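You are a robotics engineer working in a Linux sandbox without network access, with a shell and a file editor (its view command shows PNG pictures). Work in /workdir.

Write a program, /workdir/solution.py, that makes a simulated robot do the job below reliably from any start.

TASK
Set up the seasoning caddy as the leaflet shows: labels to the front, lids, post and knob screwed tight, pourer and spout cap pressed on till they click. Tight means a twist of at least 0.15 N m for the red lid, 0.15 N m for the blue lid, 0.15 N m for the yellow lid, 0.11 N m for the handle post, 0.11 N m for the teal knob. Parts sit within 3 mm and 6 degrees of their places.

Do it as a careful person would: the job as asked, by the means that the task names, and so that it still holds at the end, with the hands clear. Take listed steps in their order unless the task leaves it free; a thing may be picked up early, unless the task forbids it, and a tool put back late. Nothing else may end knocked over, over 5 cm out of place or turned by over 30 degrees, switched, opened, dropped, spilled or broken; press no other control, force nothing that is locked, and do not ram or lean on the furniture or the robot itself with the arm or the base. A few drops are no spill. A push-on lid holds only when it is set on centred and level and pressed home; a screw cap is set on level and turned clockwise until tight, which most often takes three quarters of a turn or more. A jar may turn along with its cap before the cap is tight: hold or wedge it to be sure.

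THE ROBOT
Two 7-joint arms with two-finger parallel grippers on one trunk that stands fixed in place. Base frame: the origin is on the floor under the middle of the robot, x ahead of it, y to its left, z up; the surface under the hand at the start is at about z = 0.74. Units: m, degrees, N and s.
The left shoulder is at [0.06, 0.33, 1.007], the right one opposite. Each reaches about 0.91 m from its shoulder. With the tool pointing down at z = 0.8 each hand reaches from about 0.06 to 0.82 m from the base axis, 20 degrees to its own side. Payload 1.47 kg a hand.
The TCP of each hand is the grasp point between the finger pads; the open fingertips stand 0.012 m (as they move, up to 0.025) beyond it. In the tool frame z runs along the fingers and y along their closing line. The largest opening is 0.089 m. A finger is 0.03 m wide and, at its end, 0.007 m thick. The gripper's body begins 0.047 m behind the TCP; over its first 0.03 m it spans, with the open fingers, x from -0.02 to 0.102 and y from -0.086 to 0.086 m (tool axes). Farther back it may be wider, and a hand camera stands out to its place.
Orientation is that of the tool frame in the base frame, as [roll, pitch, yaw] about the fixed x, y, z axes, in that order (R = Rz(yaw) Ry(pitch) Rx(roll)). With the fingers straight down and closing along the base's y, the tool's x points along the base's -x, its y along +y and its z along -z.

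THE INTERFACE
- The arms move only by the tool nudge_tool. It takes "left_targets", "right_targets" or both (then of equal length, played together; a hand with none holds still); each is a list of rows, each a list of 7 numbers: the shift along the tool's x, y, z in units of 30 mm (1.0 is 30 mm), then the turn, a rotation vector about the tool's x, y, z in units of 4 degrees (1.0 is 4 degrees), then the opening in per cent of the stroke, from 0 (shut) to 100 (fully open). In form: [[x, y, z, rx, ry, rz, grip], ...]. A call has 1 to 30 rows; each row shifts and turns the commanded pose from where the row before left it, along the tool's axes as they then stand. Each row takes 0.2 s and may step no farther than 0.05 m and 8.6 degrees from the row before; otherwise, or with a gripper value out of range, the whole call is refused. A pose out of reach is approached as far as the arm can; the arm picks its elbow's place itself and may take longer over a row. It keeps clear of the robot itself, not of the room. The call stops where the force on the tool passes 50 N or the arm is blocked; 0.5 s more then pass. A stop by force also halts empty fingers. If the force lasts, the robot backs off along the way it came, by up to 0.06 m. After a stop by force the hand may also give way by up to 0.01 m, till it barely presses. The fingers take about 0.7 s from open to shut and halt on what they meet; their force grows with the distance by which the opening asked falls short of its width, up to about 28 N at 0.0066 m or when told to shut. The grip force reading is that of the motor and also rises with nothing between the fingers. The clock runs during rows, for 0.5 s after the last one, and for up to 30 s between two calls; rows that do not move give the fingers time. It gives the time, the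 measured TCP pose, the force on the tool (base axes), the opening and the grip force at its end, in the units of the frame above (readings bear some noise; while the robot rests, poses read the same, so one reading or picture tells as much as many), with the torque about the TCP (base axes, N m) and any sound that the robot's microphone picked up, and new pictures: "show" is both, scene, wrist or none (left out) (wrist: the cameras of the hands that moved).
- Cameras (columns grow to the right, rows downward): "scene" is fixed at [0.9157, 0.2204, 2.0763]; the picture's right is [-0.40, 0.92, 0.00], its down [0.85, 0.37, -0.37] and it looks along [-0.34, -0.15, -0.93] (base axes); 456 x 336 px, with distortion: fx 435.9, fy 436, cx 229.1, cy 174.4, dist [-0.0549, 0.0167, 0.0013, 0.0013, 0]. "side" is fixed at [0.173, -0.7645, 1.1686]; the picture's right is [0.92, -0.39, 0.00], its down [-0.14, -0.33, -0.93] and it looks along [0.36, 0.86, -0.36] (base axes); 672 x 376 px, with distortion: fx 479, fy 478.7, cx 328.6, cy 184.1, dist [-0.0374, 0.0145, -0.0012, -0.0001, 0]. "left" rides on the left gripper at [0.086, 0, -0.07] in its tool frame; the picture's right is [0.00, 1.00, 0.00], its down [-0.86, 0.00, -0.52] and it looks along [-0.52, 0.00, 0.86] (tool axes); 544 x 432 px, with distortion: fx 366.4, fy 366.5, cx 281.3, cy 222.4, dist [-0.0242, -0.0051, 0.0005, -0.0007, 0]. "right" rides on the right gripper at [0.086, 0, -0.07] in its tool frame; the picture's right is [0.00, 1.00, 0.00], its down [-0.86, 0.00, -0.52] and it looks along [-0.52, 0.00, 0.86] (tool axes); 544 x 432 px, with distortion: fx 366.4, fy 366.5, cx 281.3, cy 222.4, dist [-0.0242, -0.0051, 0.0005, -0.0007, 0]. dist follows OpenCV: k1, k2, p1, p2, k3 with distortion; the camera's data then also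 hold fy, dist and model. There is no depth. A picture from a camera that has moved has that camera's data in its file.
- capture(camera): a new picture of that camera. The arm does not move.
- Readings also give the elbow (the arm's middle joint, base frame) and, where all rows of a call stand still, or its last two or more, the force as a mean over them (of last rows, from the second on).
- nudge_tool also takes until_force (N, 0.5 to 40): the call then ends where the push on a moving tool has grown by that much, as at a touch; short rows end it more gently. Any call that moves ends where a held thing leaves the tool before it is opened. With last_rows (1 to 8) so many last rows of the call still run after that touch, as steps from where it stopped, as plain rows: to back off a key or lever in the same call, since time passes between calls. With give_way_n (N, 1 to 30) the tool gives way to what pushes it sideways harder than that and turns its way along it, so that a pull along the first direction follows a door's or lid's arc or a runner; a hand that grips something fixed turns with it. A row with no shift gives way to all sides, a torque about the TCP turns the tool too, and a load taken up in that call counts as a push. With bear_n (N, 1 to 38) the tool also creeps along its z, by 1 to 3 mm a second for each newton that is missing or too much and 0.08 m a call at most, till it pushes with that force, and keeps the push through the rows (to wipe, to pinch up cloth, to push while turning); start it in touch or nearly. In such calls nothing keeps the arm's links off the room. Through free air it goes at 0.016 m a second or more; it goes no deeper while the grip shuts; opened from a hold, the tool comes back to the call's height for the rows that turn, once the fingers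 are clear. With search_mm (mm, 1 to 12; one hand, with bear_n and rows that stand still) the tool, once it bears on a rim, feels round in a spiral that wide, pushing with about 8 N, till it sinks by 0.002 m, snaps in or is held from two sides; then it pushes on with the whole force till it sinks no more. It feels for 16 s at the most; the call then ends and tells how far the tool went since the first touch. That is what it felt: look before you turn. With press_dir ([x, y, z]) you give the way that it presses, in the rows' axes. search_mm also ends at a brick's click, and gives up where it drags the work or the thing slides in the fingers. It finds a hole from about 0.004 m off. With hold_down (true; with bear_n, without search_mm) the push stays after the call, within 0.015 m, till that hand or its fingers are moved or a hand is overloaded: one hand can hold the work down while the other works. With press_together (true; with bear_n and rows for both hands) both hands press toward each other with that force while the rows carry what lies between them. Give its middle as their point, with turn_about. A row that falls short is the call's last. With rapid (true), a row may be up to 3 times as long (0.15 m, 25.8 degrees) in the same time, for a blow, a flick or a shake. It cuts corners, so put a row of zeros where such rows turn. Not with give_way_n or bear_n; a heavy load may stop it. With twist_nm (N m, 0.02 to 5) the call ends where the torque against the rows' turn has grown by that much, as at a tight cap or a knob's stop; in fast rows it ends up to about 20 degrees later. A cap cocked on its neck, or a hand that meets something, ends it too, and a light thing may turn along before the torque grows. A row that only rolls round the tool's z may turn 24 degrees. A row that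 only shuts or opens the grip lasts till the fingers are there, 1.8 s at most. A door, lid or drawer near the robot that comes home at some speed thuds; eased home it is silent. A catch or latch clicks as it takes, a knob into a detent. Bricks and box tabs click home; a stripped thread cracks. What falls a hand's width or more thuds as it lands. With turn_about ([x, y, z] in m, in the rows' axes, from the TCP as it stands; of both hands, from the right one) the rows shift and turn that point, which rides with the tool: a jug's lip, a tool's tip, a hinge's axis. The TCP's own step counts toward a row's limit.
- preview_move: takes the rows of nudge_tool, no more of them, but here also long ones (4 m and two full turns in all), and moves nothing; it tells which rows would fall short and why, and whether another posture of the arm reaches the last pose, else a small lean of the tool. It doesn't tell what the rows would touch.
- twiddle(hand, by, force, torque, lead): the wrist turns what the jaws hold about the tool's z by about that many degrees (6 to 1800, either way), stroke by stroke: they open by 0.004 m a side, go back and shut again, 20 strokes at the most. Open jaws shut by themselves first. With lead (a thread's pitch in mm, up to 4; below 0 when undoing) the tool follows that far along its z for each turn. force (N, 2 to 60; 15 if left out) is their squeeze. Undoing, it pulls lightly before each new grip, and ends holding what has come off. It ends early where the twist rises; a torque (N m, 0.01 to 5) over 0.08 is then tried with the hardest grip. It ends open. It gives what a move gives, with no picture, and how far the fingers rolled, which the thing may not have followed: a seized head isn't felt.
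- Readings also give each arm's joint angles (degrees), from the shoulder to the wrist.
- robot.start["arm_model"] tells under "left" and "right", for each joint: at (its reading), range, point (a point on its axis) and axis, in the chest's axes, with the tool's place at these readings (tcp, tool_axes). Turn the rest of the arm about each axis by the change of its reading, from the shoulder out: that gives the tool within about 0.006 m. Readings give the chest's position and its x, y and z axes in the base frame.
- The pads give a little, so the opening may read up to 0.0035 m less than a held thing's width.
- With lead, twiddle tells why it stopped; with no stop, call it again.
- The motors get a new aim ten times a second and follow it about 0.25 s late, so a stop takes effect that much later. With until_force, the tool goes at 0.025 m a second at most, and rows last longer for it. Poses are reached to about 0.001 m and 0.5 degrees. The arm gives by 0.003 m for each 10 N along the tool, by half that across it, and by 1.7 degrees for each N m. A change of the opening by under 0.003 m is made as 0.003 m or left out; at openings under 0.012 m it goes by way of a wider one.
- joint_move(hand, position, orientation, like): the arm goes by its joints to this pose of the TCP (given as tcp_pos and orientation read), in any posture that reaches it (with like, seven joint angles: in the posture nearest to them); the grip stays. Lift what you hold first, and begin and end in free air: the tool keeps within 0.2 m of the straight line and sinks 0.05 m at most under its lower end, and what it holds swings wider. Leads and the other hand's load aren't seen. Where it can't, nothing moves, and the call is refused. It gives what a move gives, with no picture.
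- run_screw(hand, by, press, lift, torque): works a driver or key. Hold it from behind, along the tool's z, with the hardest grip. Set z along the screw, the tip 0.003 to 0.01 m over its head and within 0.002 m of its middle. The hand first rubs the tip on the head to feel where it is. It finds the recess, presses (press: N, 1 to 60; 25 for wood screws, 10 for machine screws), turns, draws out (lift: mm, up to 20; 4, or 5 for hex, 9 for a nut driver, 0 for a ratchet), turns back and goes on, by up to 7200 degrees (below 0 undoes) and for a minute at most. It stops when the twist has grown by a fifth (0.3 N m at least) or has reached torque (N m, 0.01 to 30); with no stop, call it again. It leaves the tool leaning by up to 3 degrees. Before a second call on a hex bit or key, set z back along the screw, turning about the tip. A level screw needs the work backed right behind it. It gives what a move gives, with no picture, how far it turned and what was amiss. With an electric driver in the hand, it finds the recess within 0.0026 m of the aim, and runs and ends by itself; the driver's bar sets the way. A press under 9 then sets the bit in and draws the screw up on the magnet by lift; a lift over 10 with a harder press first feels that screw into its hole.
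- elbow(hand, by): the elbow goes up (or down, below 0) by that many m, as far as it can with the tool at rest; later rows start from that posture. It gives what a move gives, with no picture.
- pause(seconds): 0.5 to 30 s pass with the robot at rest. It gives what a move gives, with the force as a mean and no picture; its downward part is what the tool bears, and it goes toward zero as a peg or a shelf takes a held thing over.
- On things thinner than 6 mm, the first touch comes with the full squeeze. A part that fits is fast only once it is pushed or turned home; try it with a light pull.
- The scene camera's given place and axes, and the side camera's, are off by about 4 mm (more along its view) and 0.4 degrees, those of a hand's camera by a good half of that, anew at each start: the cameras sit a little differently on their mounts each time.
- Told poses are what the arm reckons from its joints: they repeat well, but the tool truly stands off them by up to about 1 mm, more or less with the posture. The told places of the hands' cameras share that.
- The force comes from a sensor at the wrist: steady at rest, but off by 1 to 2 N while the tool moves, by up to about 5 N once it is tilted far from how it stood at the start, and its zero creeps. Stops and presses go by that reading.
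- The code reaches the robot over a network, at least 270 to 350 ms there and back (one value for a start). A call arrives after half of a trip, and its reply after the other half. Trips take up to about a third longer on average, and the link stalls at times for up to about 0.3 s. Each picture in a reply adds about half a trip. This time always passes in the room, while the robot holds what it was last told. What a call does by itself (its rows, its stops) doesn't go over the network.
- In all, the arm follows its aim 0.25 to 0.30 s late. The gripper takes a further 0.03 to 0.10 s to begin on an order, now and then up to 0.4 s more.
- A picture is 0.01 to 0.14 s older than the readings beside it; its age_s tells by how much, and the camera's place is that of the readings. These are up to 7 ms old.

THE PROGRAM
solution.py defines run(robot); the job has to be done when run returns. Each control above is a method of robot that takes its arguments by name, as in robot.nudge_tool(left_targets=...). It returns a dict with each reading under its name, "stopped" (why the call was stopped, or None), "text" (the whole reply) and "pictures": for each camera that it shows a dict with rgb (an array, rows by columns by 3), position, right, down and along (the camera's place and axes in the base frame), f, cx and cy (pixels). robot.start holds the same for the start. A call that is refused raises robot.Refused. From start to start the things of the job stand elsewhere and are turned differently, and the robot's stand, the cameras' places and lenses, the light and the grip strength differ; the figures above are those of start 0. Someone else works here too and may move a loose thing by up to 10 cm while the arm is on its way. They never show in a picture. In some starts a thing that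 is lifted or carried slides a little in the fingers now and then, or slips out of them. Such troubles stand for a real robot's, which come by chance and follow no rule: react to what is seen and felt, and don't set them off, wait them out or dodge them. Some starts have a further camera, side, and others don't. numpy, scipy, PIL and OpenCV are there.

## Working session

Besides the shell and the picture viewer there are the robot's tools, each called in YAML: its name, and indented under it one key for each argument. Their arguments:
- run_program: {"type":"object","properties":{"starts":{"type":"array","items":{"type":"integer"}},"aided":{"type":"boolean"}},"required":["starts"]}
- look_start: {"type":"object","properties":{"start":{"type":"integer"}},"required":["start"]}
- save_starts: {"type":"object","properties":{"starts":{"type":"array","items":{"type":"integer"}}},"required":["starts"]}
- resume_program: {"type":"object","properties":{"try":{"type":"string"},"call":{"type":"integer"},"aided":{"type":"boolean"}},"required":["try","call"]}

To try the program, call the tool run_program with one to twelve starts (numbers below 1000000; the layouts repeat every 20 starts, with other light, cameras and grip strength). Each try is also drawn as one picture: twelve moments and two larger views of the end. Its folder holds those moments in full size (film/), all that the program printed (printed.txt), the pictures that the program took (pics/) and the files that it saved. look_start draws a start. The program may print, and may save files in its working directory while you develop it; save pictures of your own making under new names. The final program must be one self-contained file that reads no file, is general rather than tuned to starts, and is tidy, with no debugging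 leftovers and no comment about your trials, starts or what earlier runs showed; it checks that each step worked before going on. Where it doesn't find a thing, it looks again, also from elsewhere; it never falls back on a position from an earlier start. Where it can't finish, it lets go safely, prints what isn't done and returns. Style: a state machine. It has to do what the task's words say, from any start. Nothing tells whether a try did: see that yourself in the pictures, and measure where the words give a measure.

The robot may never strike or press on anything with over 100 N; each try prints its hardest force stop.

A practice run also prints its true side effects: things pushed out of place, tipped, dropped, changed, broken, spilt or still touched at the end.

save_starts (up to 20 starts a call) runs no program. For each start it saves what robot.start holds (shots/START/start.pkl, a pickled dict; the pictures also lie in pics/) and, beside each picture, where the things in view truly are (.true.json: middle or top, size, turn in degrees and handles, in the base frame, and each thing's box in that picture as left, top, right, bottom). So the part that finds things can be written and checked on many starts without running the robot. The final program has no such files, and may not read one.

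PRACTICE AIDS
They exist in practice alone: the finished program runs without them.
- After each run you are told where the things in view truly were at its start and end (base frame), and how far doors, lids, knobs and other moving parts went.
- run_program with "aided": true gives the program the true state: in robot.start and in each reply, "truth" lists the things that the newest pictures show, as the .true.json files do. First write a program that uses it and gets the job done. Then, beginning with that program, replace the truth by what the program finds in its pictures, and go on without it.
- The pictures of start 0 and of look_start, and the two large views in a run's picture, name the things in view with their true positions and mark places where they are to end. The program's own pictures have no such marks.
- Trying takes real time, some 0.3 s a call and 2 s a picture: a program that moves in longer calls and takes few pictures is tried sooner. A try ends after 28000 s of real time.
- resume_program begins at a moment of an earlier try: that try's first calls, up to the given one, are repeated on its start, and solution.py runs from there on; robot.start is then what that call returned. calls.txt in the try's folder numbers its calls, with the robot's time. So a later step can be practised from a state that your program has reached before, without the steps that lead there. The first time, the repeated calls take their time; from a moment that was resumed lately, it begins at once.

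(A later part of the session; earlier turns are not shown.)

```bash
cd /workdir; cat dev/p7_body.py dev/p8_steps.py
```

```text
class Trouble(Exception):
    """A move didn't go as it should."""


class Refusal(Trouble):
    """The robot would not make a move."""


class Shortfall(Trouble):
    """A hand didn't get as far as it was told to."""


def expect_no_stop(stopped):
    if stopped:
        raise (Trouble if "left the tool" in stopped else Shortfall)(stopped)


class Body:
    """The robot's two arms: their latest readings, and the simple things that they do."""

    def __init__(self, robot):
        self.robot, self.state = robot, robot.start
        self.arms = {hand: Arm(robot.start, hand) for hand in HANDS}
        self.grips = {hand: 100 * min(1.0, self.opening(hand) / WIDE) for hand in HANDS}
        self.cameras = {hand: Camera(robot.start["pictures"][hand], self.tool(hand)) for hand in HANDS}
        self.homes = {hand: self.home_joints(hand) for hand in HANDS}
        self.heard = ""

    def home_joints(self, hand):
        q, lean = self.arms[hand].postures(HOMES[hand][:3, 3], HOMES[hand][:3, :3])
        return q[np.argmin(np.abs(lean) + np.abs(q[:, [0, 2, 4]]).sum(axis=1) / 10)]

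    def tool(self, hand):
        R = Rotation.from_euler("xyz", self.state[f"{hand}_orientation"], degrees=True).as_matrix()
        return pose(self.state[f"{hand}_tcp_pos"], R)

    def joints(self, hand):
        return np.array(self.state[f"{hand}_joint angles"], float)

    def is_home(self, hand):
        return np.abs(self.tool(hand) - HOMES[hand]).max() < 0.03

    def opening(self, hand):
        return self.state[f"{hand}_opening"]

    def force(self, hand):
        return np.array(self.state[f"{hand}_ft_force"])

    def twist(self, hand):
        return self.state[f"{hand}_moment"][2]

    def call(self, control, **arguments):
        """Gives why the call was stopped, or an empty text."""
        try:
            self.state = getattr(self.robot, control)(**arguments)
        except self.robot.Refused as refusal:
            raise Refusal(f"{control} was refused: {refusal}") from refusal
        self.heard += "".join(line for line in self.state["text"].splitlines() if line.startswith("heard"))
        return self.state["stopped"] or ""

    def nudge(self, hand, moves, **options):
        """Plays rows of shifts (m) and turns (radians) along the tool's axes. Gives why they were stopped."""
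        rows = [[*(move[:3] / 0.03).tolist(), *(np.degrees(move[3:]) / 4).tolist(), self.grips[hand]] for move in moves]
        for first in range(0, len(rows), 30):
            stopped = self.call("nudge_tool", **{f"{hand}_targets": rows[first:first + 30]}, **options)
            if stopped:
                return stopped
        return ""

    def hold_still(self, hand, rows, **options):
        return self.nudge(hand, np.zeros((rows, 6)), **options)

    def follow(self, hand, poses, **options):
        steps = [np.linalg.solve(a, b) for a, b in zip([self.tool(hand)] + poses, poses)]
        return self.nudge(hand, [np.r_[T[:3, 3], rotvec(T[:3, :3])] for T in steps], **options)

    def glide(self, hand, corners, step=0.02):
        """Goes straight through these tool poses, halting briefly at each, and makes up for a miss at the end."""
        for _ in range(3):
            poses, last = [], self.tool(hand)
            for corner in corners:
                if np.abs(corner - last).max() > 2e-4:
                    poses, last = poses + between(last, corner, step) + [corner], corner
            stopped, corners = self.follow(hand, poses), corners[-1:]
            miss = np.linalg.norm((self.tool(hand) - last)[:3, 3])
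            if stopped or miss < 0.0012:
                break
        expect_no_stop(stopped)
        if miss > 0.005:
            raise Shortfall("the hand fell short of its aim")

    def swing(self, hand, q):
        """Goes to a posture by the joints, and tells whether the robot found a way."""
        tool = self.arms[hand].tool_at(q)
        angles = Rotation.from_matrix(tool[:3, :3]).as_euler("xyz", degrees=True)
        try:
            stopped = self.call("joint_move", hand=hand, position=tool[:3, 3].tolist(), orientation=angles.tolist(),
                                like=q.tolist())
        except Refusal:
            return False
        expect_no_stop(stopped)
        return True

    def lower(self, hand, depth, gently_from=0.0, force=4.0):
        """Goes straight down by `depth`, slowly from some depth on, and tells whether a touch ended it."""
        start = self.tool(hand)
        slow, end = raised(start, -np.clip(gently_from, 0, depth)), raised(start, -depth)
        stopped = self.follow(hand, between(start, slow, 0.005) + between(slow, end, 0.002), until_force=force)
        if stopped and "as much as was asked" not in stopped:
            raise Trouble(stopped)
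        return bool(stopped)

    def ease_in(self, hand, depth):
        """Bears down lightly, giving way to the sides, for as long as the hand sinks, by `depth` at most."""
        floor = self.tool(hand)[2, 3] - depth + 0.0015
        for _ in range(3):
            before = self.tool(hand)
            if before[2, 3] > floor:
                self.hold_still(hand, 5, bear_n=7, give_way_n=2, press_dir=(-before[2, :3]).tolist())
            if (before - self.tool(hand))[2, 3] < 0.001:
                break

    def feel_round(self, hand):
        """Feels in a spiral for the way down into a seat."""
        self.hold_still(hand, 3, bear_n=10, search_mm=5, press_dir=(-self.tool(hand)[2, :3]).tolist())

    def twiddle(self, hand, degrees, pitch):
        """Turns what is between the fingers by strokes. Gives whether a rising twist ended it, and how far it went."""
        stopped = self.call("twiddle", hand=hand, by=degrees, force=28, torque=0.25, lead=math.copysign(pitch, degrees))
        self.grips[hand] = 100 * min(1.0, self.opening(hand) / WIDE)
        return "twist" in stopped, abs(self.state["fingers rolled"])

    def set_opening(self, hand, opening):
        grip = 100 * min(1.0, opening / WIDE)
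        if abs(grip - self.grips[hand]) > 0.5 or abs(opening - self.opening(hand)) > 0.003:
            self.grips[hand] = grip
            self.hold_still(hand, 1)

    def look(self, hand):
        self.hold_still(hand, 1, show="wrist")
        return View(self.state["pictures"][hand], self.tool(hand), self.opening(hand), self.cameras[hand])


class Pilot:
    """Takes one arm at a time, with what its hand holds, along the planner's ways."""

    # Where each camera looks on a tour of the table: x, y, and the hand's yaw and pitch.
    TOURS = {"right": ((0.35, -0.18, 0, 8), (0.62, -0.18, 0, 20), (0.48, -0.22, 90, 15), (0.48, -0.05, -80, 5),
                       (0.26, -0.4, 0, 0)),
             "left": ((0.48, 0.1, -80, 15), (0.5, 0.4, -90, -5), (0.62, 0.27, 0, 20), (0.35, 0.25, 0, 8),
                      (0.45, 0.24, 20, -8), (0.48, 0.33, 80, 25))}

    def __init__(self, body, planner):
        self.body, self.planner = body, planner
        self.loads = dict.fromkeys(HANDS)

    def free_hands(self):
        return [hand for hand in HANDS if not self.loads[hand]]

    def rise(self, hand, by):
        """Goes straight up by that much, or by as much of it as the arm can."""
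        for share in (1, 0.7, 0.45, 0.2):
            top = raised(self.body.tool(hand), share * by)
            if self.planner.glides(hand, self.body.joints(hand), [top]) is not None:
                with contextlib.suppress(Shortfall):
                    self.body.glide(hand, [top])
                return

    def set_out(self, hand, q, opening=None):
        """Goes to the top of the way to a posture. Gives the corners down from there, or None if there is no way."""
        body, load = self.body, self.loads[hand]
        route = self.planner.route(hand, body.joints(hand), q, opening or body.opening(hand), load)
        if not route:
            return None
        if q is not body.homes[hand]:
            self.park(other_hand(hand))
        up, halts, down = route
        body.glide(hand, up)
        if opening:
            body.set_opening(hand, opening)
        return down if all(body.swing(hand, halt) or self.creep(hand, halt) for halt in halts) else None

    def creep(self, hand, q):
        """Goes to a posture in short stretches, by the joints or else along the tool's way. Tells if it got there."""
        body, start = self.body, self.body.joints(hand)
        for halt in np.linspace(start, q, 3 + int(np.abs(q - start).max() / 40))[1:]:
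            if not body.swing(hand, halt):
                tool = body.arms[hand].tool_at(halt)
                if self.planner.glides(hand, body.joints(hand), [tool]) is None:
                    return False
                body.glide(hand, [tool])
        return True

    def travel(self, hand, q, opening=None):
        """Goes to a posture, and tells whether there was a way."""
        try:
            down = self.set_out(hand, q, opening)
            if down:
                self.body.glide(hand, down)
        except Shortfall:
            self.planner.barred.append((hand, self.body.arms[hand].tool_at(q)))
            down = None
        if self.loads[hand]:
            thing, hold = self.loads[hand]
            thing.pose = self.body.tool(hand) @ hold
        return bool(down)

    def come_to_meet(self, hand, q, opening):
        """Takes an arm from its home to a posture on its own side, while the other one stays out."""
        halts = self.planner.swing(hand, self.body.joints(hand), q, opening, None)
        self.body.set_opening(hand, opening)
        return halts and all(self.body.swing(hand, halt) or self.creep(hand, halt) for halt in halts)

    def park(self, hand):
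        """Takes an arm home, if need be after getting it out of a tight place."""
        for _ in range(4):
            if self.body.is_home(hand) or self.travel(hand, self.body.homes[hand]):
                return
            tool = self.planner.way_out(hand, self.body.opening(hand))
            if tool is not None:
                self.body.follow(hand, between(self.body.tool(hand), tool, 0.01))
        raise Trouble(f"the {hand} arm has no clear way back")

    def peek(self, target, eyes):
        """A list with a view of a point from one of these places, empty if no camera gets there."""
        for hand, stance in self.planner.lookouts(self.free_hands(), target, eyes)[:4]:
            if self.travel(hand, stance.q, WIDE):
                return [self.body.look(hand)]
        return []

    def overlook(self, point):
        """Views of the table round a point, from three sides."""
        target = point * [1, 1, 0] + TABLE * UP
        return [view for yaw in (180, 300, 60) for view in self.peek(
            target, [target + 0.35 * unit(UP + 0.3 * heading(yaw + by)) for by in (0, -45, 45)])]

    def tour(self, hand, shift=(0, 0)):
        """Views of a hand's side of the table."""
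        views = []
        for x, y, yaw, pitch in self.TOURS[hand]:
            R = pointing_down(yaw, pitch)
            tool = pose([x + shift[0], y + shift[1], TABLE] - R @ (0.42 * unit([-0.364, 0, 1]) + CAMERA_PLACE), R)
            stance = self.planner.stance(hand, tool, WIDE, self.planner.scene.without())
            if stance and self.travel(hand, stance.q, WIDE):
                views.append(self.body.look(hand))
        return views


class Step:
    """One part's place in the leaflet, under that number. Lengths are given in mm.

    `place` is where it ends on its base; it sinks `sunk` into that, and comes to `rest` that far above its
    place before it is screwed (at that `pitch`, to that `torque` in N m) or pressed on."""

    def __init__(self, number, kind, base, place, sunk, rest=0.0, pitch=None, torque=None, pressed=False):
        self.number, self.kind, self.base = number, kind, base
        self.pitch, self.torque, self.pressed = pitch, torque, pressed
        self.place, self.sunk, self.rest = pose(np.array(place) / 1000), sunk / 1000, rest / 1000
        self.depth = self.sunk - self.rest
        self.name = f"{kind} on the {base}"
        self.tries = 0


def leaflet():
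    return [*(Step(2, kind, "caddy", (x, 0, 10), 20) for kind, (x, _) in POCKETS.items()),
            *(Step(3, "sifter", shaker, (0, 0, 78), 8, 2.7) for shaker in CONTENTS),
            *(Step(4, POCKETS[shaker][1] + " lid", shaker, (0, 0, 75), 20, 4.5, 4.0, 0.36) for shaker in CONTENTS),
            Step(5, "pourer", "cruet", (0, 0, 100), 12, 1, pressed=True),
            Step(6, "cap", "pourer", (0, 0, 24), 14, 2, pressed=True),
            Step(7, "post", "caddy", (0, 20, 30), 14, 6, 1.25, 0.3),
            Step(8, "knob", "post", (0, 0, 130), 12, 9, 1.25, 0.3),
            Step(9, "spoon", "caddy", (0, -34, 30), 28)]
```

```bash
cd /workdir; sed -n 1,290p dev/p9_job.py
```

```text
class Job:
    """A state machine. Each state is a method that does one thing, checks it and gives the next state."""

    MOST_TRIES, MOST_TROUBLES = 10, 25
    TOUR_SHIFTS = ((0.1, 0.06), (-0.06, -0.07), (0.12, -0.1), (0, 0))

    def __init__(self, robot):
        self.body, self.scene = Body(robot), Scene()
        self.planner = Planner(self.body, self.scene)
        self.pilot = Pilot(self.body, self.planner)
        self.todo = leaflet()
        self.tours = self.troubles = 0
        # The part in work, the hand that works on it, and that hand's stance and opening for the next touch.
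        self.part = self.hand = self.stance = self.opening = None
        # Where the part is to be set down if that isn't on its base, and where it was taken from.
        self.spot = self.origin = None
        # Its edges as they showed between the fingers, and the degrees by which it has been turned on its thread.
        self.edges, self.turned = None, 0.0
        # How often it has failed to go in since it was taken, and how far it has moved in the fingers.
        self.misses, self.slid = 0, 0.0
        # Whether it has been taken so that it must go to the other hand first.
        self.passes = False

    def run(self):
        state = self.survey
        while state:
            try:
                state = state()
            except (Trouble, ArithmeticError, LookupError, TypeError, ValueError, cv2.error) as trouble:
                print(f"Trouble in '{state.__name__}': {trouble}")
                self.troubles += 1
                ends = {self.give_up: self.finish, self.finish: None}
                state = ends.get(state, self.recover if self.troubles < self.MOST_TROUBLES else self.give_up)

    @property
    def step(self):
        return next(step for step in self.todo if step.kind == self.part.kind)

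    @property
    def base(self):
        return self.scene.of(self.step.base)[0]

    @property
    def hold(self):
        """The part's pose in the frame of the tool that holds it, or None."""
        load = self.pilot.loads.get(self.hand)
        return load and load[1]

    def goal(self):
        side = label_sides(self.part)[0] if self.part.kind in POCKETS else 0
        return self.base.pose @ self.step.place @ standing([0, 0, 0], -90 * side)

    def survey(self):
        """Tours the table with both cameras and finds the things on it."""
        views = []
        for hand in HANDS:
            self.pilot.park(hand)
        for hand in HANDS[::-1]:
            self.body.set_opening(hand, WIDE)
            views += self.body.cameras[hand].calibrate([self.body.look(hand)] + self.pilot.tour(hand))
        self.scene.measure_table(views)
        self.scene.find(views)
        self.scene.verify(views)
        self.scene.fill(0.28)
        self.scene.carve(views)
        self.tours = 1
        return self.choose

    def choose(self):
        """Picks the next part in the leaflet's order; within one number, the one nearest to its place."""
        if not self.todo:
            return self.finish
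        steps = [step for step in self.todo if step.number == self.todo[0].number]
        if self.scene.lost or {"caddy", *(step.kind for step in steps)} & set(self.scene.missing()):
            return self.search
        if self.part in self.scene.things and (self.hold is not None or self.part.base):
            self.step.tries += 1
        else:
            def effort(step, thing):
                place = self.scene.of(step.base)[0].pose @ step.place
                return step.tries + np.linalg.norm(thing.middle - place[:3, 3])

            step, self.part = min(((step, thing) for step in steps for thing in self.scene.of(step.kind)
                                   if thing.base is None), key=lambda pair: effort(*pair))
            self.todo.sort(key=lambda other: other is not step)
            step.tries += 1
        if self.step.tries > self.MOST_TRIES:
            return self.give_up
        if self.hold is not None:
            return self.carry
        if self.part.base:
            return self.come_over if self.step.pitch or self.step.pressed else self.check
        return self.inspect

    def search(self):
        """Looks round the place where a thing was lost, or else over the whole table from new places."""
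        if self.scene.lost:
            thing = self.scene.lost[0]
            views = self.pilot.overlook(thing.middle)
            self.scene.lost.remove(thing)
            if thing.kind == "caddy":
                self.scene.follow_caddy(thing, views)
            self.scene.verify(views, self.part if self.hold is not None else None)
            self.scene.find(views, thing.middle[:2] - 0.17, thing.middle[:2] + 0.17)
        elif self.tours > 2 * len(self.TOUR_SHIFTS):
            return self.give_up
        else:
            shift = self.TOUR_SHIFTS[self.tours % len(self.TOUR_SHIFTS) - 1]
            views = [view for hand in HANDS for view in self.pilot.tour(hand, shift)]
            self.tours += 1
            if self.tours > len(self.TOUR_SHIFTS):
                self.scene.unsettled.update(self.scene.missing())
            self.scene.verify(views)
            self.scene.find(views)
        self.scene.carve(views)
        return self.choose

    def inspect(self):
        """Looks closely at what tells how the part rests and how it is turned."""
        part = self.part
        if not part.inspected:
            part.inspected = part.kind == "spoon" and not part.lies and self.look_at_bowl() or self.look_all_round()
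            if not part.inspected:
                self.scene.lose(part)
        for side in label_sides(part) if part.kind in POCKETS and part.inspected else ():
            if len(label_sides(part)) > 1 and side in label_sides(part):
                self.look_for_label(side)
        return self.choose if self.scene.lost else self.plan

    def look_from(self, point, ways):
        """A list with a close view of a point on the part, from one of these directions."""
        eyes = [point + far * unit(way) for way in ways for far in (0.15, 0.2)]
        views = self.pilot.peek(point, [eye for eye in eyes if not self.scene.hides(eye, point, 0.005, self.part)]
                                or eyes)
        self.scene.verify(views, self.part)
        return views

    def look_all_round(self):
        """Finds how the part rests by looks from above and aslant, and tells whether it is there at all."""
        part = self.part
        above = self.look_from(outward(part.pose, part.shape.wire[:, 2].max() * UP) if not part.lies else part.middle,
                               [UP]) or self.look_from(part.middle, UP + 0.4 * heading(np.arange(0, 360, 60)))
        if above and self.scene.reorient(part, above, self.scene.leans(part.kind)) < UNSURE:
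            return False
        leans = [lean for lean in self.scene.leans(part.kind)
                 if not above or part.kind not in BORES or bool(lean % 180) == part.lies]
        side = part.pose[:3, 2 if part.kind in BORES else 0]
        sides = [side, -side] if part.lies else heading(np.arange(0, 360, 60))
        views = above + self.look_from(part.middle, [UP + side for side in sides])
        if views and self.scene.reorient(part, views, leans) < UNSURE:
            return False
        if views and part.kind in BORES and is_end_for_end(part, views[-1 if part.lies else 0]):
            part.pose = part.flipped()
            self.scene.refit(part, views)
        return part.kind != "spoon" or part.lies or self.look_at_bowl()

    def look_for_label(self, side):
        frame = side_of(self.part, side)
        ways = [unit([aside, -out, 1]) for out in (0.65, 0.95) for aside in (0, 0.45, -0.45)]
        eyes = [eye for eye in outward(frame, 0.26 * np.array(ways))
                if not self.scene.hides(eye, frame[:3, 3] - 0.018 * UP, 0.012, self.part)]
        views = self.pilot.peek(frame[:3, 3], eyes)
        self.scene.verify(views)
        if self.part.base:
            read_label(self.part, views, self.scene.without(self.part))

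    def look_at_bowl(self):
        """Takes the spoon's pose from a look from straight above, and tells whether that worked."""
        for view in self.look_from(outward(self.part.pose, 0.1 * UP), [UP]):
            T, support = sight_bowl(self.part, view)
            if support > 0.5:
                self.part.pose = T
                return True
        return False

    def plan(self):
        """Finds a way to take the part to its place, if need be by way of a free spot or of the other hand."""
        part, step, planner = self.part, self.step, self.planner
        awkward = part.kind in SPARE_GRIPS and tilt_of(part.pose) > (45 if part.kind == "spoon" else 135)
        part.grip = (SPARE_GRIPS if awkward else GRIPS)[part.kind]
        task = part, self.goal(), step.sunk, bool(step.pitch)
        unread = part.kind in POCKETS and len(label_sides(part)) > 1
        direct = None if unread or awkward else planner.transfer(*task)
        transfer = direct or not awkward and planner.relay(*task) or planner.exchange(part, HANDS)
        if not transfer:
            views = self.pilot.overlook(part.middle)
            self.scene.verify(views)
            self.scene.carve(views)
            part.inspected &= not part.lies
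            raise Trouble(f"no way to take the {part.kind} to its place")
        self.hand, self.opening, self.stance = transfer.hand, transfer.opening, transfer.pick
        self.spot, self.passes = None if direct else transfer.goal, transfer.goal is None
        return self.approach

    def come_over(self):
        """Finds a stance on the axis of a part that sits on its base, to screw it or to press it on."""
        part, options = self.part, []
        for hand in HANDS:
            if self.step.pressed:
                top = pose((part.shape.high[2] + fingertips(0)) * UP, pointing_down(0))
                tools = [part.pose @ standing([0, 0, 0], yaw) @ top for yaw in part.grip.turns]
                found = [(WIDE / 2, stance) for stance in self.planner.stances(
                    hand, tools, 0, self.scene.without(part, part.base), (0.035, 0.02))]
            else:
                found = self.planner.picks(hand, part, grasps(part.grip)[0][1], part.grip.turns)
            options += [(stance.cost + self.body.is_home(hand), hand, opening, stance) for opening, stance in found]
        if not options:
            raise Trouble(f"no hand gets over the {part.kind}")
        _, self.hand, self.opening, self.stance = min(options, key=lambda option: option[0])
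        return self.approach

    def approach(self):
        """Comes down to hover over the part, looking on the way, and lines the hand up with it."""
        body, hand, part = self.body, self.hand, self.part
        kind, grasp = part.kind, np.linalg.solve(part.pose, self.stance.tool)
        down = self.pilot.set_out(hand, self.stance.q, self.opening)
        if not down:
            raise Trouble(f"no clear way to the {kind}")
        for corners in ([], down):
            body.glide(hand, corners)
            view = body.look(hand)
            self.scene.verify([view])
            if self.scene.lost or part.kind != kind:
                return self.recover
        if self.scene.refit(part, [view]) < UNSURE:
            self.scene.lose(part)
            return self.recover
        self.stance = self.stance._replace(tool=part.pose @ grasp)
        body.glide(hand, [raised(self.stance.tool, self.stance.rise)])
        self.scene.unsettled.add(kind)
        if part.base and self.step.pressed:
            return self.press
        if body.lower(hand, self.stance.rise, self.stance.rise - 0.004) and (
                body.tool(hand) - self.stance.tool)[2, 3] > 0.002:
            raise Trouble(f"the fingers met something on their way down to the {kind}")
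        return self.screw if part.base else self.grasp

    def is_gripped(self):
        return -0.005 < self.body.opening(self.hand) - self.part.grip.width < 0.003

    def grasp(self):
        """Shuts the fingers on the part and lifts it."""
        body, hand, part = self.body, self.hand, self.part
        body.set_opening(hand, 0)
        if not self.is_gripped():
            body.set_opening(hand, self.opening)
            part.inspected = False
            raise Trouble(f"the fingers don't have the {part.kind} by its width")
        self.origin = part.pose
        self.note_hold()
        body.glide(hand, [raised(body.tool(hand), self.stance.rise)], 0.01)
        self.measure_hold(body.look(hand))
        return self.hand_over if self.passes else self.carry

    def note_hold(self):
        """Notes how the part sits, and shows, between fingers that have just shut on it."""
        part, view = self.part, self.body.look(self.hand)
        hold = np.linalg.solve(view.tool, part.pose)
        hold[1, 3] -= outward(hold, part.grip.height * UP)[1]
        self.edges = imprint(part.shape, view.tool @ hold, view, self.scene.without(part))
        self.pilot.loads[self.hand] = part, hold
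        self.misses, self.slid = 0, 0.0

    def measure_hold(self, view):
        """Sees how the part sits in the fingers. Gives how far it has moved in them since the last look."""
        part, others = self.part, self.scene.without(self.part)
        if not self.is_gripped():
            raise Trouble(f"the {part.kind} has left the fingers")
        part.pose = before = view.tool @ self.hold
        if self.edges:
            part.pose = sight_slide(part, self.edges, view, others)
        if part.kind == "spoon":
            part.pose = sight_swing(part, view, others)
        if part.kind in POCKETS:
            read_label(part, [view], others)
        self.pilot.loads[self.hand] = part, np.linalg.solve(view.tool, part.pose)
        moved = np.linalg.norm(outward(part.pose, part.shape.wire) - outward(before, part.shape.wire), axis=1).max()
        self.slid += moved
        return moved

    def hand_over(self):
        """Holds the part out high over the table, for the other hand to take it from its top."""
        body, part, giver, taker = self.body, self.part, self.hand, other_hand(self.hand)
        self.passes, self.spot, grip = False, self.origin, GRIPS[part.kind]
        meeting = self.planner.meeting(giver, part, self.hold)
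        if not (meeting and self.pilot.travel(giver, meeting.offer.q)
                and self.pilot.come_to_meet(taker, meeting.wait.q, grip.width + 2 * PLAY)):
            raise Trouble(f"the hands can't meet with the {part.kind}")
```

```bash
cd /workdir; sed -n 290,530p dev/p9_job.py; cat dev/hook.py
```

```text
            raise Trouble(f"the hands can't meet with the {part.kind}")
        self.measure_hold(body.look(giver))
        tool = part.pose @ meeting.grasp
        body.glide(taker, [tool @ WAITING, tool @ pose([0, 0, -0.04])])
        if not body.follow(taker, between(body.tool(taker), tool, 0.003), until_force=4):
            body.set_opening(taker, 0)
        has_it = body.grips[taker] == 0 and -0.005 < body.opening(taker) - grip.width < 0.003
        leaver = giver if has_it else taker
        body.set_opening(leaver, (part.grip if has_it else grip).width + 2 * PLAY)
        if has_it:
            self.pilot.loads[giver], self.pilot.loads[taker] = None, (part, np.linalg.inv(meeting.grasp))
            self.hand, part.grip, self.edges = taker, grip, None
            self.spot = None if part.kind == "spoon" else next(self.planner.rests(part, yaw_of(self.goal())), None)
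        for hand in (leaver, other_hand(leaver)):
            body.glide(hand, [body.tool(hand) @ WAITING], 0.01)
        if not has_it:
            raise Trouble(f"the {taker} hand didn't get hold of the {part.kind}")
        part.pose = body.tool(taker) @ self.hold
        self.note_hold()
        return self.carry

    def carry(self):
        """Takes the part to hover over its place or, if it can't go there as it is held, over the table."""
        retake = self.misses >= 2 and self.part.kind != "spoon"
        first = [] if retake and self.spot is None else [self.spot]
        spots = self.planner.rests(self.part, yaw_of(self.goal()))
        for spot in itertools.chain(first, spots, [self.origin, raised(self.origin, 0.008)]):
            goal, sunk = (self.goal(), self.step.sunk) if spot is None else (spot, 0.0)
            for stance in self.planner.places(self.hand, self.part, self.hold, goal, sunk)[:3]:
                if self.pilot.travel(self.hand, stance.q):
                    self.stance, self.spot = stance, spot
                    return self.seat if spot is None else self.set_down
        raise Trouble(f"no way on with the {self.part.kind}")

    def set_down(self):
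        """Lowers the part till it stands on the table, and lets go."""
        body, hand, part = self.body, self.hand, self.part
        if self.measure_hold(body.look(hand)) > 0.003:
            return self.choose
        body.lower(hand, self.stance.rise + 0.006, self.stance.rise - 0.006)
        part.pose = pose([*(body.tool(hand) @ self.hold)[:2, 3], self.spot[2, 3]], self.spot[:3, :3])
        part.inspected = not self.misses and part.kind != "spoon"
        self.let_go()
        self.scene.verify([body.look(hand)], None if part.inspected else part)
        return self.choose

    def let_go(self):
        self.body.set_opening(self.hand, self.part.grip.width + PLAY)
        self.pilot.loads[self.hand] = None
        top = outward(self.part.pose, self.part.shape.wire)[:, 2].max()
        tips = outward(self.body.tool(self.hand), gripper(self.body.opening(self.hand)).wire)[:, 2].min()
        self.pilot.rise(self.hand, top - tips + 0.03)

    def seat(self):
        """Lines the part up with its base by one picture of both, and sets it in."""
        body, hand, part, step, base = self.body, self.hand, self.part, self.step, self.base
        place = np.linalg.solve(base.pose, self.stance.tool @ self.hold)
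        view = body.look(hand)
        slid = self.measure_hold(view)
        self.scene.verify([view], part)
        if self.scene.lost:
            return self.recover
        if slid > 0.003:
            return self.choose
        if base.base:
            self.scene.refit(self.scene.top_of(base), [view], 0.004)
        aside = pose(0.002 * (self.misses > 1) * heading(120.0 * self.misses))
        body.glide(hand, [aside @ raised(base.pose @ place @ np.linalg.inv(self.hold), self.stance.rise)])
        body.heard = ""
        body.lower(hand, self.height_left() + 0.003, self.height_left() - step.depth - 0.003, 5)
        body.ease_in(hand, self.height_left())
        return self.feel_in if self.is_on_rim() else self.settle

    def height_left(self):
        """How far the held part is above where it comes to rest on its base."""
        return (self.body.tool(self.hand) @ self.hold - self.goal())[2, 3] - self.step.rest

    def is_on_rim(self):
        """Whether the hand is too high for the part to be in its seat, even if it has slid in the fingers."""
        limit = max(0.0035, 0.45 * self.step.depth)
        if self.height_left() > limit:
            self.measure_hold(self.body.look(self.hand))
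        return self.height_left() > limit

    def feel_in(self):
        """Feels for the seat with a part that is on its rim. The spoon would only swing, so it is lifted anew."""
        if self.part.kind != "spoon":
            self.body.feel_round(self.hand)
            self.body.ease_in(self.hand, self.height_left())
        if self.is_on_rim():
            self.misses += 1
            raise Trouble(f"the {self.part.kind} doesn't go into the {self.base.kind}")
        return self.settle

    def settle(self):
        """Leaves the part in its seat, unless it is to be screwed and the fingers have it right for that."""
        part, step = self.part, self.step
        part.base, part.pose, self.turned = self.base, raised(self.goal(), step.rest), 0.0
        if step.pitch and self.hold[2, 2] < -0.999 and abs(self.hold[0, 3]) < 0.002 and self.slid < 0.003:
            self.pilot.loads[self.hand] = None
            return self.screw
        self.let_go()
        if step.pressed and "snap" in self.body.heard:
            return self.tick_off
        return self.come_over if step.pitch or step.pressed else self.check

    def screw(self):
        """Turns the part clockwise till it stops. One that stops at once sits askew on its thread."""
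        for _ in range(4):
            stopped, turned = self.body.twiddle(self.hand, 1080, self.step.pitch)
            self.turned += turned
            if stopped:
                return self.tighten if self.turned > 200 else self.unscrew
        self.part.base, self.part.pose = None, raised(self.goal(), self.step.rest)
        raise Trouble(f"the {self.part.kind} turns without getting tight")

    def tighten(self):
        """Twists on in small steps, reading the torque at rest, till it is well above what is asked."""
        body, hand, wanted = self.body, self.hand, self.step.torque
        tool = body.tool(hand)
        if self.planner.glides(hand, body.joints(hand), [tool @ standing([0, 0, 0], 30)]) is None:
            body.glide(hand, [tool @ standing([0, 0, 0], -35)])
        idle, torque, turned = body.twist(hand), 0.0, 0.0
        body.set_opening(hand, 0)
        while torque < wanted and turned < 30:
            degrees = np.clip((wanted - torque) / 0.25, 0.4, 1.3)
            body.nudge(hand, np.radians([[0, 0, 0, 0, 0, degrees], [0] * 6, [0] * 6]))
            torque, turned = max(torque, body.twist(hand) - idle), turned + degrees
        self.part.pose = self.goal()
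        self.let_go()
        if torque < 0.65 * wanted:
            raise Trouble(f"the {self.part.kind} took only {torque:.2f} N m")
        return self.tick_off

    def press(self):
        """Presses on the part's top with the shut fingertips, harder and harder, till it clicks."""
        body, hand = self.body, self.hand
        body.set_opening(hand, 0)
        body.heard = ""
        if not body.lower(hand, self.stance.rise + 0.006, self.stance.rise - 0.006):
            raise Trouble(f"the fingertips don't meet the {self.part.kind}")
        for force in (15, 22, 30, 38):
            if "snap" not in body.heard:
                body.hold_still(hand, 8, bear_n=force, give_way_n=2)
        if "snap" not in body.heard:
            body.follow(hand, between(body.tool(hand), raised(body.tool(hand), -0.016), 0.001), until_force=40)
        self.pilot.rise(hand, 0.045)
        body.set_opening(hand, WIDE / 2)
        if "snap" not in body.heard and self.step.tries < 3:
            raise Trouble(f"the {self.part.kind} didn't click")
        return self.tick_off if "snap" in body.heard else self.check

    def is_in_place(self, views):
        part = self.part
        if self.base.kind == "caddy":
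            self.scene.refit(self.base, views, 0.003)
        part.pose = self.goal()
        return bool(views) and self.scene.refit(part, views, 0.003) > SURE

    def check(self):
        """Looks whether the part sits in its place, and turned as it should be."""
        part, base, right = self.part, self.base, True
        eyes = part.middle + 0.2 * unit(UP + 0.5 * heading(np.arange(0, 360, 60)))
        if not (self.look_at_bowl() if part.kind == "spoon" else self.is_in_place([self.body.look(self.hand)])
                or self.is_in_place(self.pilot.peek(part.middle, eyes))):
            self.scene.lose(part)
            raise Trouble(f"the {part.kind} isn't on the {base.kind}")
        if part.kind in POCKETS:
            side = label_sides(part)[0]
            if part.bars[side] < LABELLED:
                self.look_for_label(side)
            right = label_sides(part)[0] == side
        if part.kind == "spoon":
            off = np.linalg.solve(self.goal(), part.pose)
            right = abs(yaw_of(off)) < 4 and np.linalg.norm(off[:3, 3]) < 0.005
        if right:
            return self.tick_off
        print(f"The {part.kind} sits the wrong way, so it is taken out again.")
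        part.base = None
        return self.choose

    def tick_off(self):
        print(f"Done: {self.step.name}.")
        self.part.pose = self.part.pose if self.part.kind in POCKETS else self.goal()
        self.todo.remove(self.step)
        self.scene.unsettled.discard(self.part.kind)
        self.part = None
        return self.choose

    def unscrew(self):
        """Frees a part that has jammed on its thread, to set it on anew."""
        self.body.twiddle(self.hand, -self.turned - 120, self.step.pitch)
        self.part.base, self.part.pose, self.spot = None, raised(self.goal(), self.step.rest), None
        self.step.tries += 1
        return self.grasp if self.step.tries <= self.MOST_TRIES else self.recover

    def recover(self):
        """Notes a part that has left the fingers, and takes the hand up out of the way."""
        if self.tours == 0:
            return self.survey
        if self.hold is not None:
            self.body.hold_still(self.hand, 4)
            self.part.pose = self.body.tool(self.hand) @ self.hold
            if not self.is_gripped():
                self.pilot.loads[self.hand] = None
                self.scene.lose(self.part)
        for hand in HANDS:
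            if not self.body.is_home(hand):
                if not self.pilot.loads[hand] and self.body.grips[hand] == 0 and self.body.opening(hand) > 0.005:
                    self.body.set_opening(hand, self.body.opening(hand) + PLAY)
                self.pilot.rise(hand, np.clip(TABLE + 0.22 - self.body.tool(hand)[2, 3], 0.02, 0.08))
        return self.choose

    def give_up(self):
        """Sets down what is held on a free spot, or else straight below the hand."""
        self.spot = self.origin
        with contextlib.suppress(Trouble):
            for _ in range(3):
                if self.hold is not None and self.carry() == self.set_down:
                    self.set_down()
        if self.hold is not None:
            self.body.lower(self.hand, self.body.tool(self.hand)[2, 3] - TABLE)
            self.let_go()
        return self.finish

    def finish(self):
        """Takes both hands out of the way, and reports."""
        for hand in HANDS:
            try:
                self.pilot.park(hand)
            except Trouble as trouble:
                print(f"The {hand} hand stays where it is: {trouble}")
        print("Not done: " + ", ".join(step.name for step in self.todo) + "." if self.todo else "The caddy is set up.")


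def run(robot):
    Job(robot).run()


import pickle, sys, time as _time, traceback
_SHORT={'bamboo caddy base':'caddy','garlic shaker':'garlic','salt shaker':'salt','pepper shaker':'pepper','oyster sauce cruet':'cruet','sifter top':'sifter','red lid':'red lid','blue lid':'blue lid','yellow lid':'yellow lid','green pourer':'pourer','black spout cap':'cap','handle post':'post','teal knob':'knob','teal spice spoon':'spoon'}
_LOG=open('log.txt','w',buffering=1);_J=[None];_N=[0];_ST=['']
_real_print=print
def log(*a): _real_print('%4d %6.0f'%(_N[0],_J[0].body.state['time'] if _J[0] else 0),*a,file=_LOG)
def print(*a):
    log('PRINT',*a)
    if sys.exc_info()[1] is not None and not isinstance(sys.exc_info()[1],Trouble): log(traceback.format_exc());_real_print('BUG')
    if not str(a[0]).startswith('Done'): _real_print(*a)
def _snap(J):
    S=J.scene;T=S.things
    return dict(n=_N[0],front=S.front,wall=S.wall,relief=S.relief.astype(np.int8),
      things=[(t.kind,t.pose,T.index(t.base) if t.base else None,t.inspected,t.bars,t.sights,t.label_hue,t.mouth) for t in T],
      todo=[(s.name,s.tries) for s in J.todo],cams={h:(c.mount,c.hue) for h,c in J.body.cameras.items()},grips=dict(J.body.grips))
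_call=Body.call
def _c(self,control,**a):
    try: r=_call(self,control,**a)
    except Refusal as e:
        log('    REFUSED',str(e)[:90],'from',self.joints(a['hand']).round() if 'hand' in a else '','to',np.round(a.get('like',0)));raise
    _N[0]+=1
    h=a.get('hand') or ('left' if 'left_targets' in a else 'right')
    extra=[l for l in self.state['text'].splitlines() if l.startswith(('heard','fingers rolled'))]
    if control=='joint_move':
        m=np.abs(self.joints(h)-a['like']).max()
        if m>6: extra.append('miss %.0f'%m)
    o={k:v for k,v in a.items() if k in('until_force','bear_n','search_mm','by')}
    if r or extra or o: log('   ',control,o,r[:70],extra,'z %.4f op %.4f F %s Mz %.2f'%(self.tool(h)[2,3],self.opening(h),np.round(self.force(h),0),self.twist(h)))
    return r
Body.call=_c
_look=Body.look
def _l(self,hand):
    v=_look(self,hand);J=_J[0];T=J.scene.things
    tr=[dict(t,kind=_SHORT.get(t['name'],t['name'])) for t in self.state.get('truth') or []]
    p=dict(v.picture);p['rgb']=cv2.imencode('.png',p['rgb'])[1]
    pickle.dump(dict(n=_N[0],state=_ST[0],hand=hand,picture=p,tool=v.tool,opening=v.opening,truth=tr,part=T.index(J.part) if J.part in T else None,hold=J.hold,snap=_snap(J)),_VIEWS);_VIEWS.flush()
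    _J.append(tr);return v
Body.look=_l
_VIEWS=open('views.pkl','wb')
_follow=Body.follow
def _f(self,hand,poses,**o):
    r=_follow(self,hand,poses,**o)
    if poses and not r and np.linalg.norm((self.tool(hand)-poses[-1])[:3,3])>.0012: log('    MISS',np.round((self.tool(hand)-poses[-1])[:3,3]*1e3,1))
    return r
Body.follow=_f
def _err(t):
    c=[x for x in (_J[-1] if len(_J)>1 else []) if x['kind']==t.kind]
    if not c: return ''
    x=min(c,key=lambda x:np.linalg.norm(t.middle-x['centre']))
    return 'err %s tilt %.1f/%.1f dyaw %.1f'%(np.round((t.middle-x['centre'])*1e3,1),tilt_of(t.pose),x['tilt'],wrap(yaw_of(t.pose)-x['yaw'],90 if t.kind in POCKETS else PERIODS.get(t.kind,1e-3)))
_refit=Scene.refit
def _r(self,t,views,shift=.006):
    p=t.pose;s=_refit(self,t,views,shift);J=_J[0]
    if s<SURE or t is J.part or (J.part and J.part.kind in [x.kind for x in J.todo] and t.kind==J.step.base) or np.abs(t.pose-p)[:3,3].max()>.003: log('    refit',t.kind,'%.2f'%s,'shown %.2f'%agreement(t.shape,t.pose,views,self.without(t))[1],'moved',np.round((t.pose-p)[:2,3]*1e3,1),_err(t))
    return s
Scene.refit=_r
_ro=Scene.reorient
def _o(self,t,views,leans):
    s=_ro(self,t,views,leans);log('    reorient',t.kind,len(views),'%.2f'%s,'axis %.0f'%math.degrees(math.atan2(*t.pose[[1,0],2])),_err(t),[x['yaw'] for x in _J[-1] if x['kind']==t.kind]);return s
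Scene.reorient=_o
_mh=Job.measure_hold
def _m(self,view):
    r=_mh(self,view);log('    hold off %.1f'%(r*1e3),'x %.1f z %.1f'%tuple(self.hold[[0,2],3]*1e3),_err(self.part));return r
Job.measure_hold=_m
_tw=Body.twist
def _t(self,hand):
    r=_tw(self,hand)
    if _ST[0]=='tighten' and sys._getframe(1).f_code.co_name=='tighten': _TQ.append(r)
    return r
Body.twist=_t;_TQ=[]
def _wrap(name):
    f=getattr(Job,name)
    @functools.wraps(f)
    def g(self):
        if _TQ: log('    torques',np.round(_TQ,2));_TQ.clear()
        _ST[0]=name;log(name,self.part.kind if self.part else '',self.hand or '',*(['tilt %.0f yaw %.0f q'%(180-tilt_of(self.stance.tool),yaw_of(self.stance.tool)),self.stance.q.round()] if name in('approach','seat','set_down') else []))
        if name=='choose' and self.part is None:
            pickle.dump(_snap(self),open('snap%03d.pkl'%_N[0],'wb'))
            if STOP and not any(s.kind==STOP for s in self.todo): return None
        return f(self)
    setattr(Job,name,g)
for _n in 'survey choose search inspect plan come_over approach grasp hand_over carry set_down seat feel_in settle screw tighten press check tick_off unscrew recover give_up finish'.split():
    if hasattr(Job,_n): _wrap(_n)
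def run(robot):
    np.set_printoptions(suppress=True,linewidth=200)
    if SNAP:
        import base64,zlib
        s,start=pickle.loads(zlib.decompress(base64.b64decode(SNAP)));now=robot.start
        class R:
            def __getattr__(_,k): return getattr(robot,k)
        r=R();r.start={**start,**{k:v for k,v in now.items() if k not in('pictures','arm_model')}}
        J=_J[0]=Job(r);S=J.scene;_N[0]=s['n'];S.front,S.wall,S.relief=s['front'],s['wall'],s['relief'].astype(int)
        S.things=[Thing(t[0],t[1]) for t in s['things']]
        for t,x in zip(S.things,s['things']): t.base=None if x[2] is None else S.things[x[2]];t.inspected,t.bars,t.sights,t.label_hue,t.mouth=x[3:]
        S.carve([]);J.todo=[st for n,_ in s['todo'] for st in leaflet() if st.name==n];J.body.grips=s['grips'];J.tours=1
        for h,c in J.body.cameras.items(): c.mount,c.hue=s['cams'][h]
        J.survey=J.choose
    else:
        J=_J[0]=Job(robot);st={k:v for k,v in robot.start.items() if k not in('pictures','truth')}
        st['pictures']={h:{k:v for k,v in robot.start['pictures'][h].items() if k!='rgb'} for h in HANDS}
        pickle.dump(st,open('start.pkl','wb'))
    try: J.run()
    except Exception: log(traceback.format_exc());_real_print(traceback.format_exc()[-700:])
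    if UNDO and not J.todo:
        B=J.body
        for st in leaflet():
            if st.pitch and st.kind!='post':
                J.todo=[st];J.part=J.scene.of(st.kind)[0]
                try:
                    J.come_over();J.approach();h=J.hand;idle=B.twist(h);B.set_opening(h,0);q=[]
                    for i in range(14):
                        B.nudge(h,np.radians([[0,0,0,0,0,-.7],[0]*6,[0]*6]));q.append(B.twist(h)-idle)
                    _real_print('UNDO',st.kind,np.round(q,2));J.let_go()
                except Trouble as e: _real_print('undo trouble',e)
        for h in HANDS: J.pilot.park(h)
UNDO=0
# ---- practice only: let parts fall in mid-carry, to try the recovery
DROP=float(DROPP);_RNG=[None];_DROPPED=set();_ARMED=[None]
if DROP:
    _sw=Body.swing
    def _s(self,hand,q):
        J=_J[0]
        if _ARMED[0] and _ST[0]=='carry' and J.pilot.loads[hand]:
            f=_ARMED[0];_ARMED[0]=None
            q0=self.joints(hand);_sw(self,hand,q0+f*(q-q0));J.part.pose=self.tool(hand)@J.hold
            self.set_opening(hand,min(WIDE,self.opening(hand)+.03));self.hold_still(hand,3);self.set_opening(hand,0)
            _real_print('DROPPED',J.part.kind,'call',_N[0],'h %.2f'%(J.part.pose[2,3]-TABLE));log('DROPPED',J.part.kind,J.part.middle.round(3))
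            raise Trouble('test drop')
        return _sw(self,hand,q)
    Body.swing=_s
    _ca=Job.carry
    def carry(self):
        if _RNG[0] is None: _RNG[0]=np.random.default_rng(int(1e4*sum(np.abs(self.body.robot.start['right_tcp_pos']))+1e3*self.body.robot.start['pictures']['left']['f']))
        _ARMED[0]=None
        if self.step.name not in _DROPPED:
            _DROPPED.add(self.step.name)
            if _RNG[0].random()<DROP*(.4 if self.part.kind in POCKETS else 1): _ARMED[0]=_RNG[0].uniform(.03,.7)
        return _ca(self)
    Job.carry=carry
    _gu=Job.give_up
    def give_up(self):
        try: _gu(self)
        except Trouble as e: log('give_up trouble',e)
        miss=self.scene.missing();steps=[s for s in self.todo if s.number==self.todo[0].number]
        bad=[s for s in steps if s.kind in miss][:1] or [self.todo[0]]
        _real_print('SKIP',bad[0].name,'call',_N[0]);log('SKIP',bad[0].name)
        gone={bad[0].kind}
        if 'cruet' in gone: gone.add('pourer')
        self.todo=[s for s in self.todo if s is not bad[0] and s.base not in gone]
        _SKIPPED.append(bad[0].kind);self.part=None;self.troubles=0;self.tours=1;self.scene.lost.clear();self.scene.unsettled.clear()
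        return self.choose if len(_SKIPPED)<4 else self.finish
    Job.give_up=give_up;_SKIPPED=[]
    _mi=Scene.missing
    Scene.missing=lambda self:list((collections.Counter(_mi(self))-collections.Counter(_SKIPPED)).elements())
```

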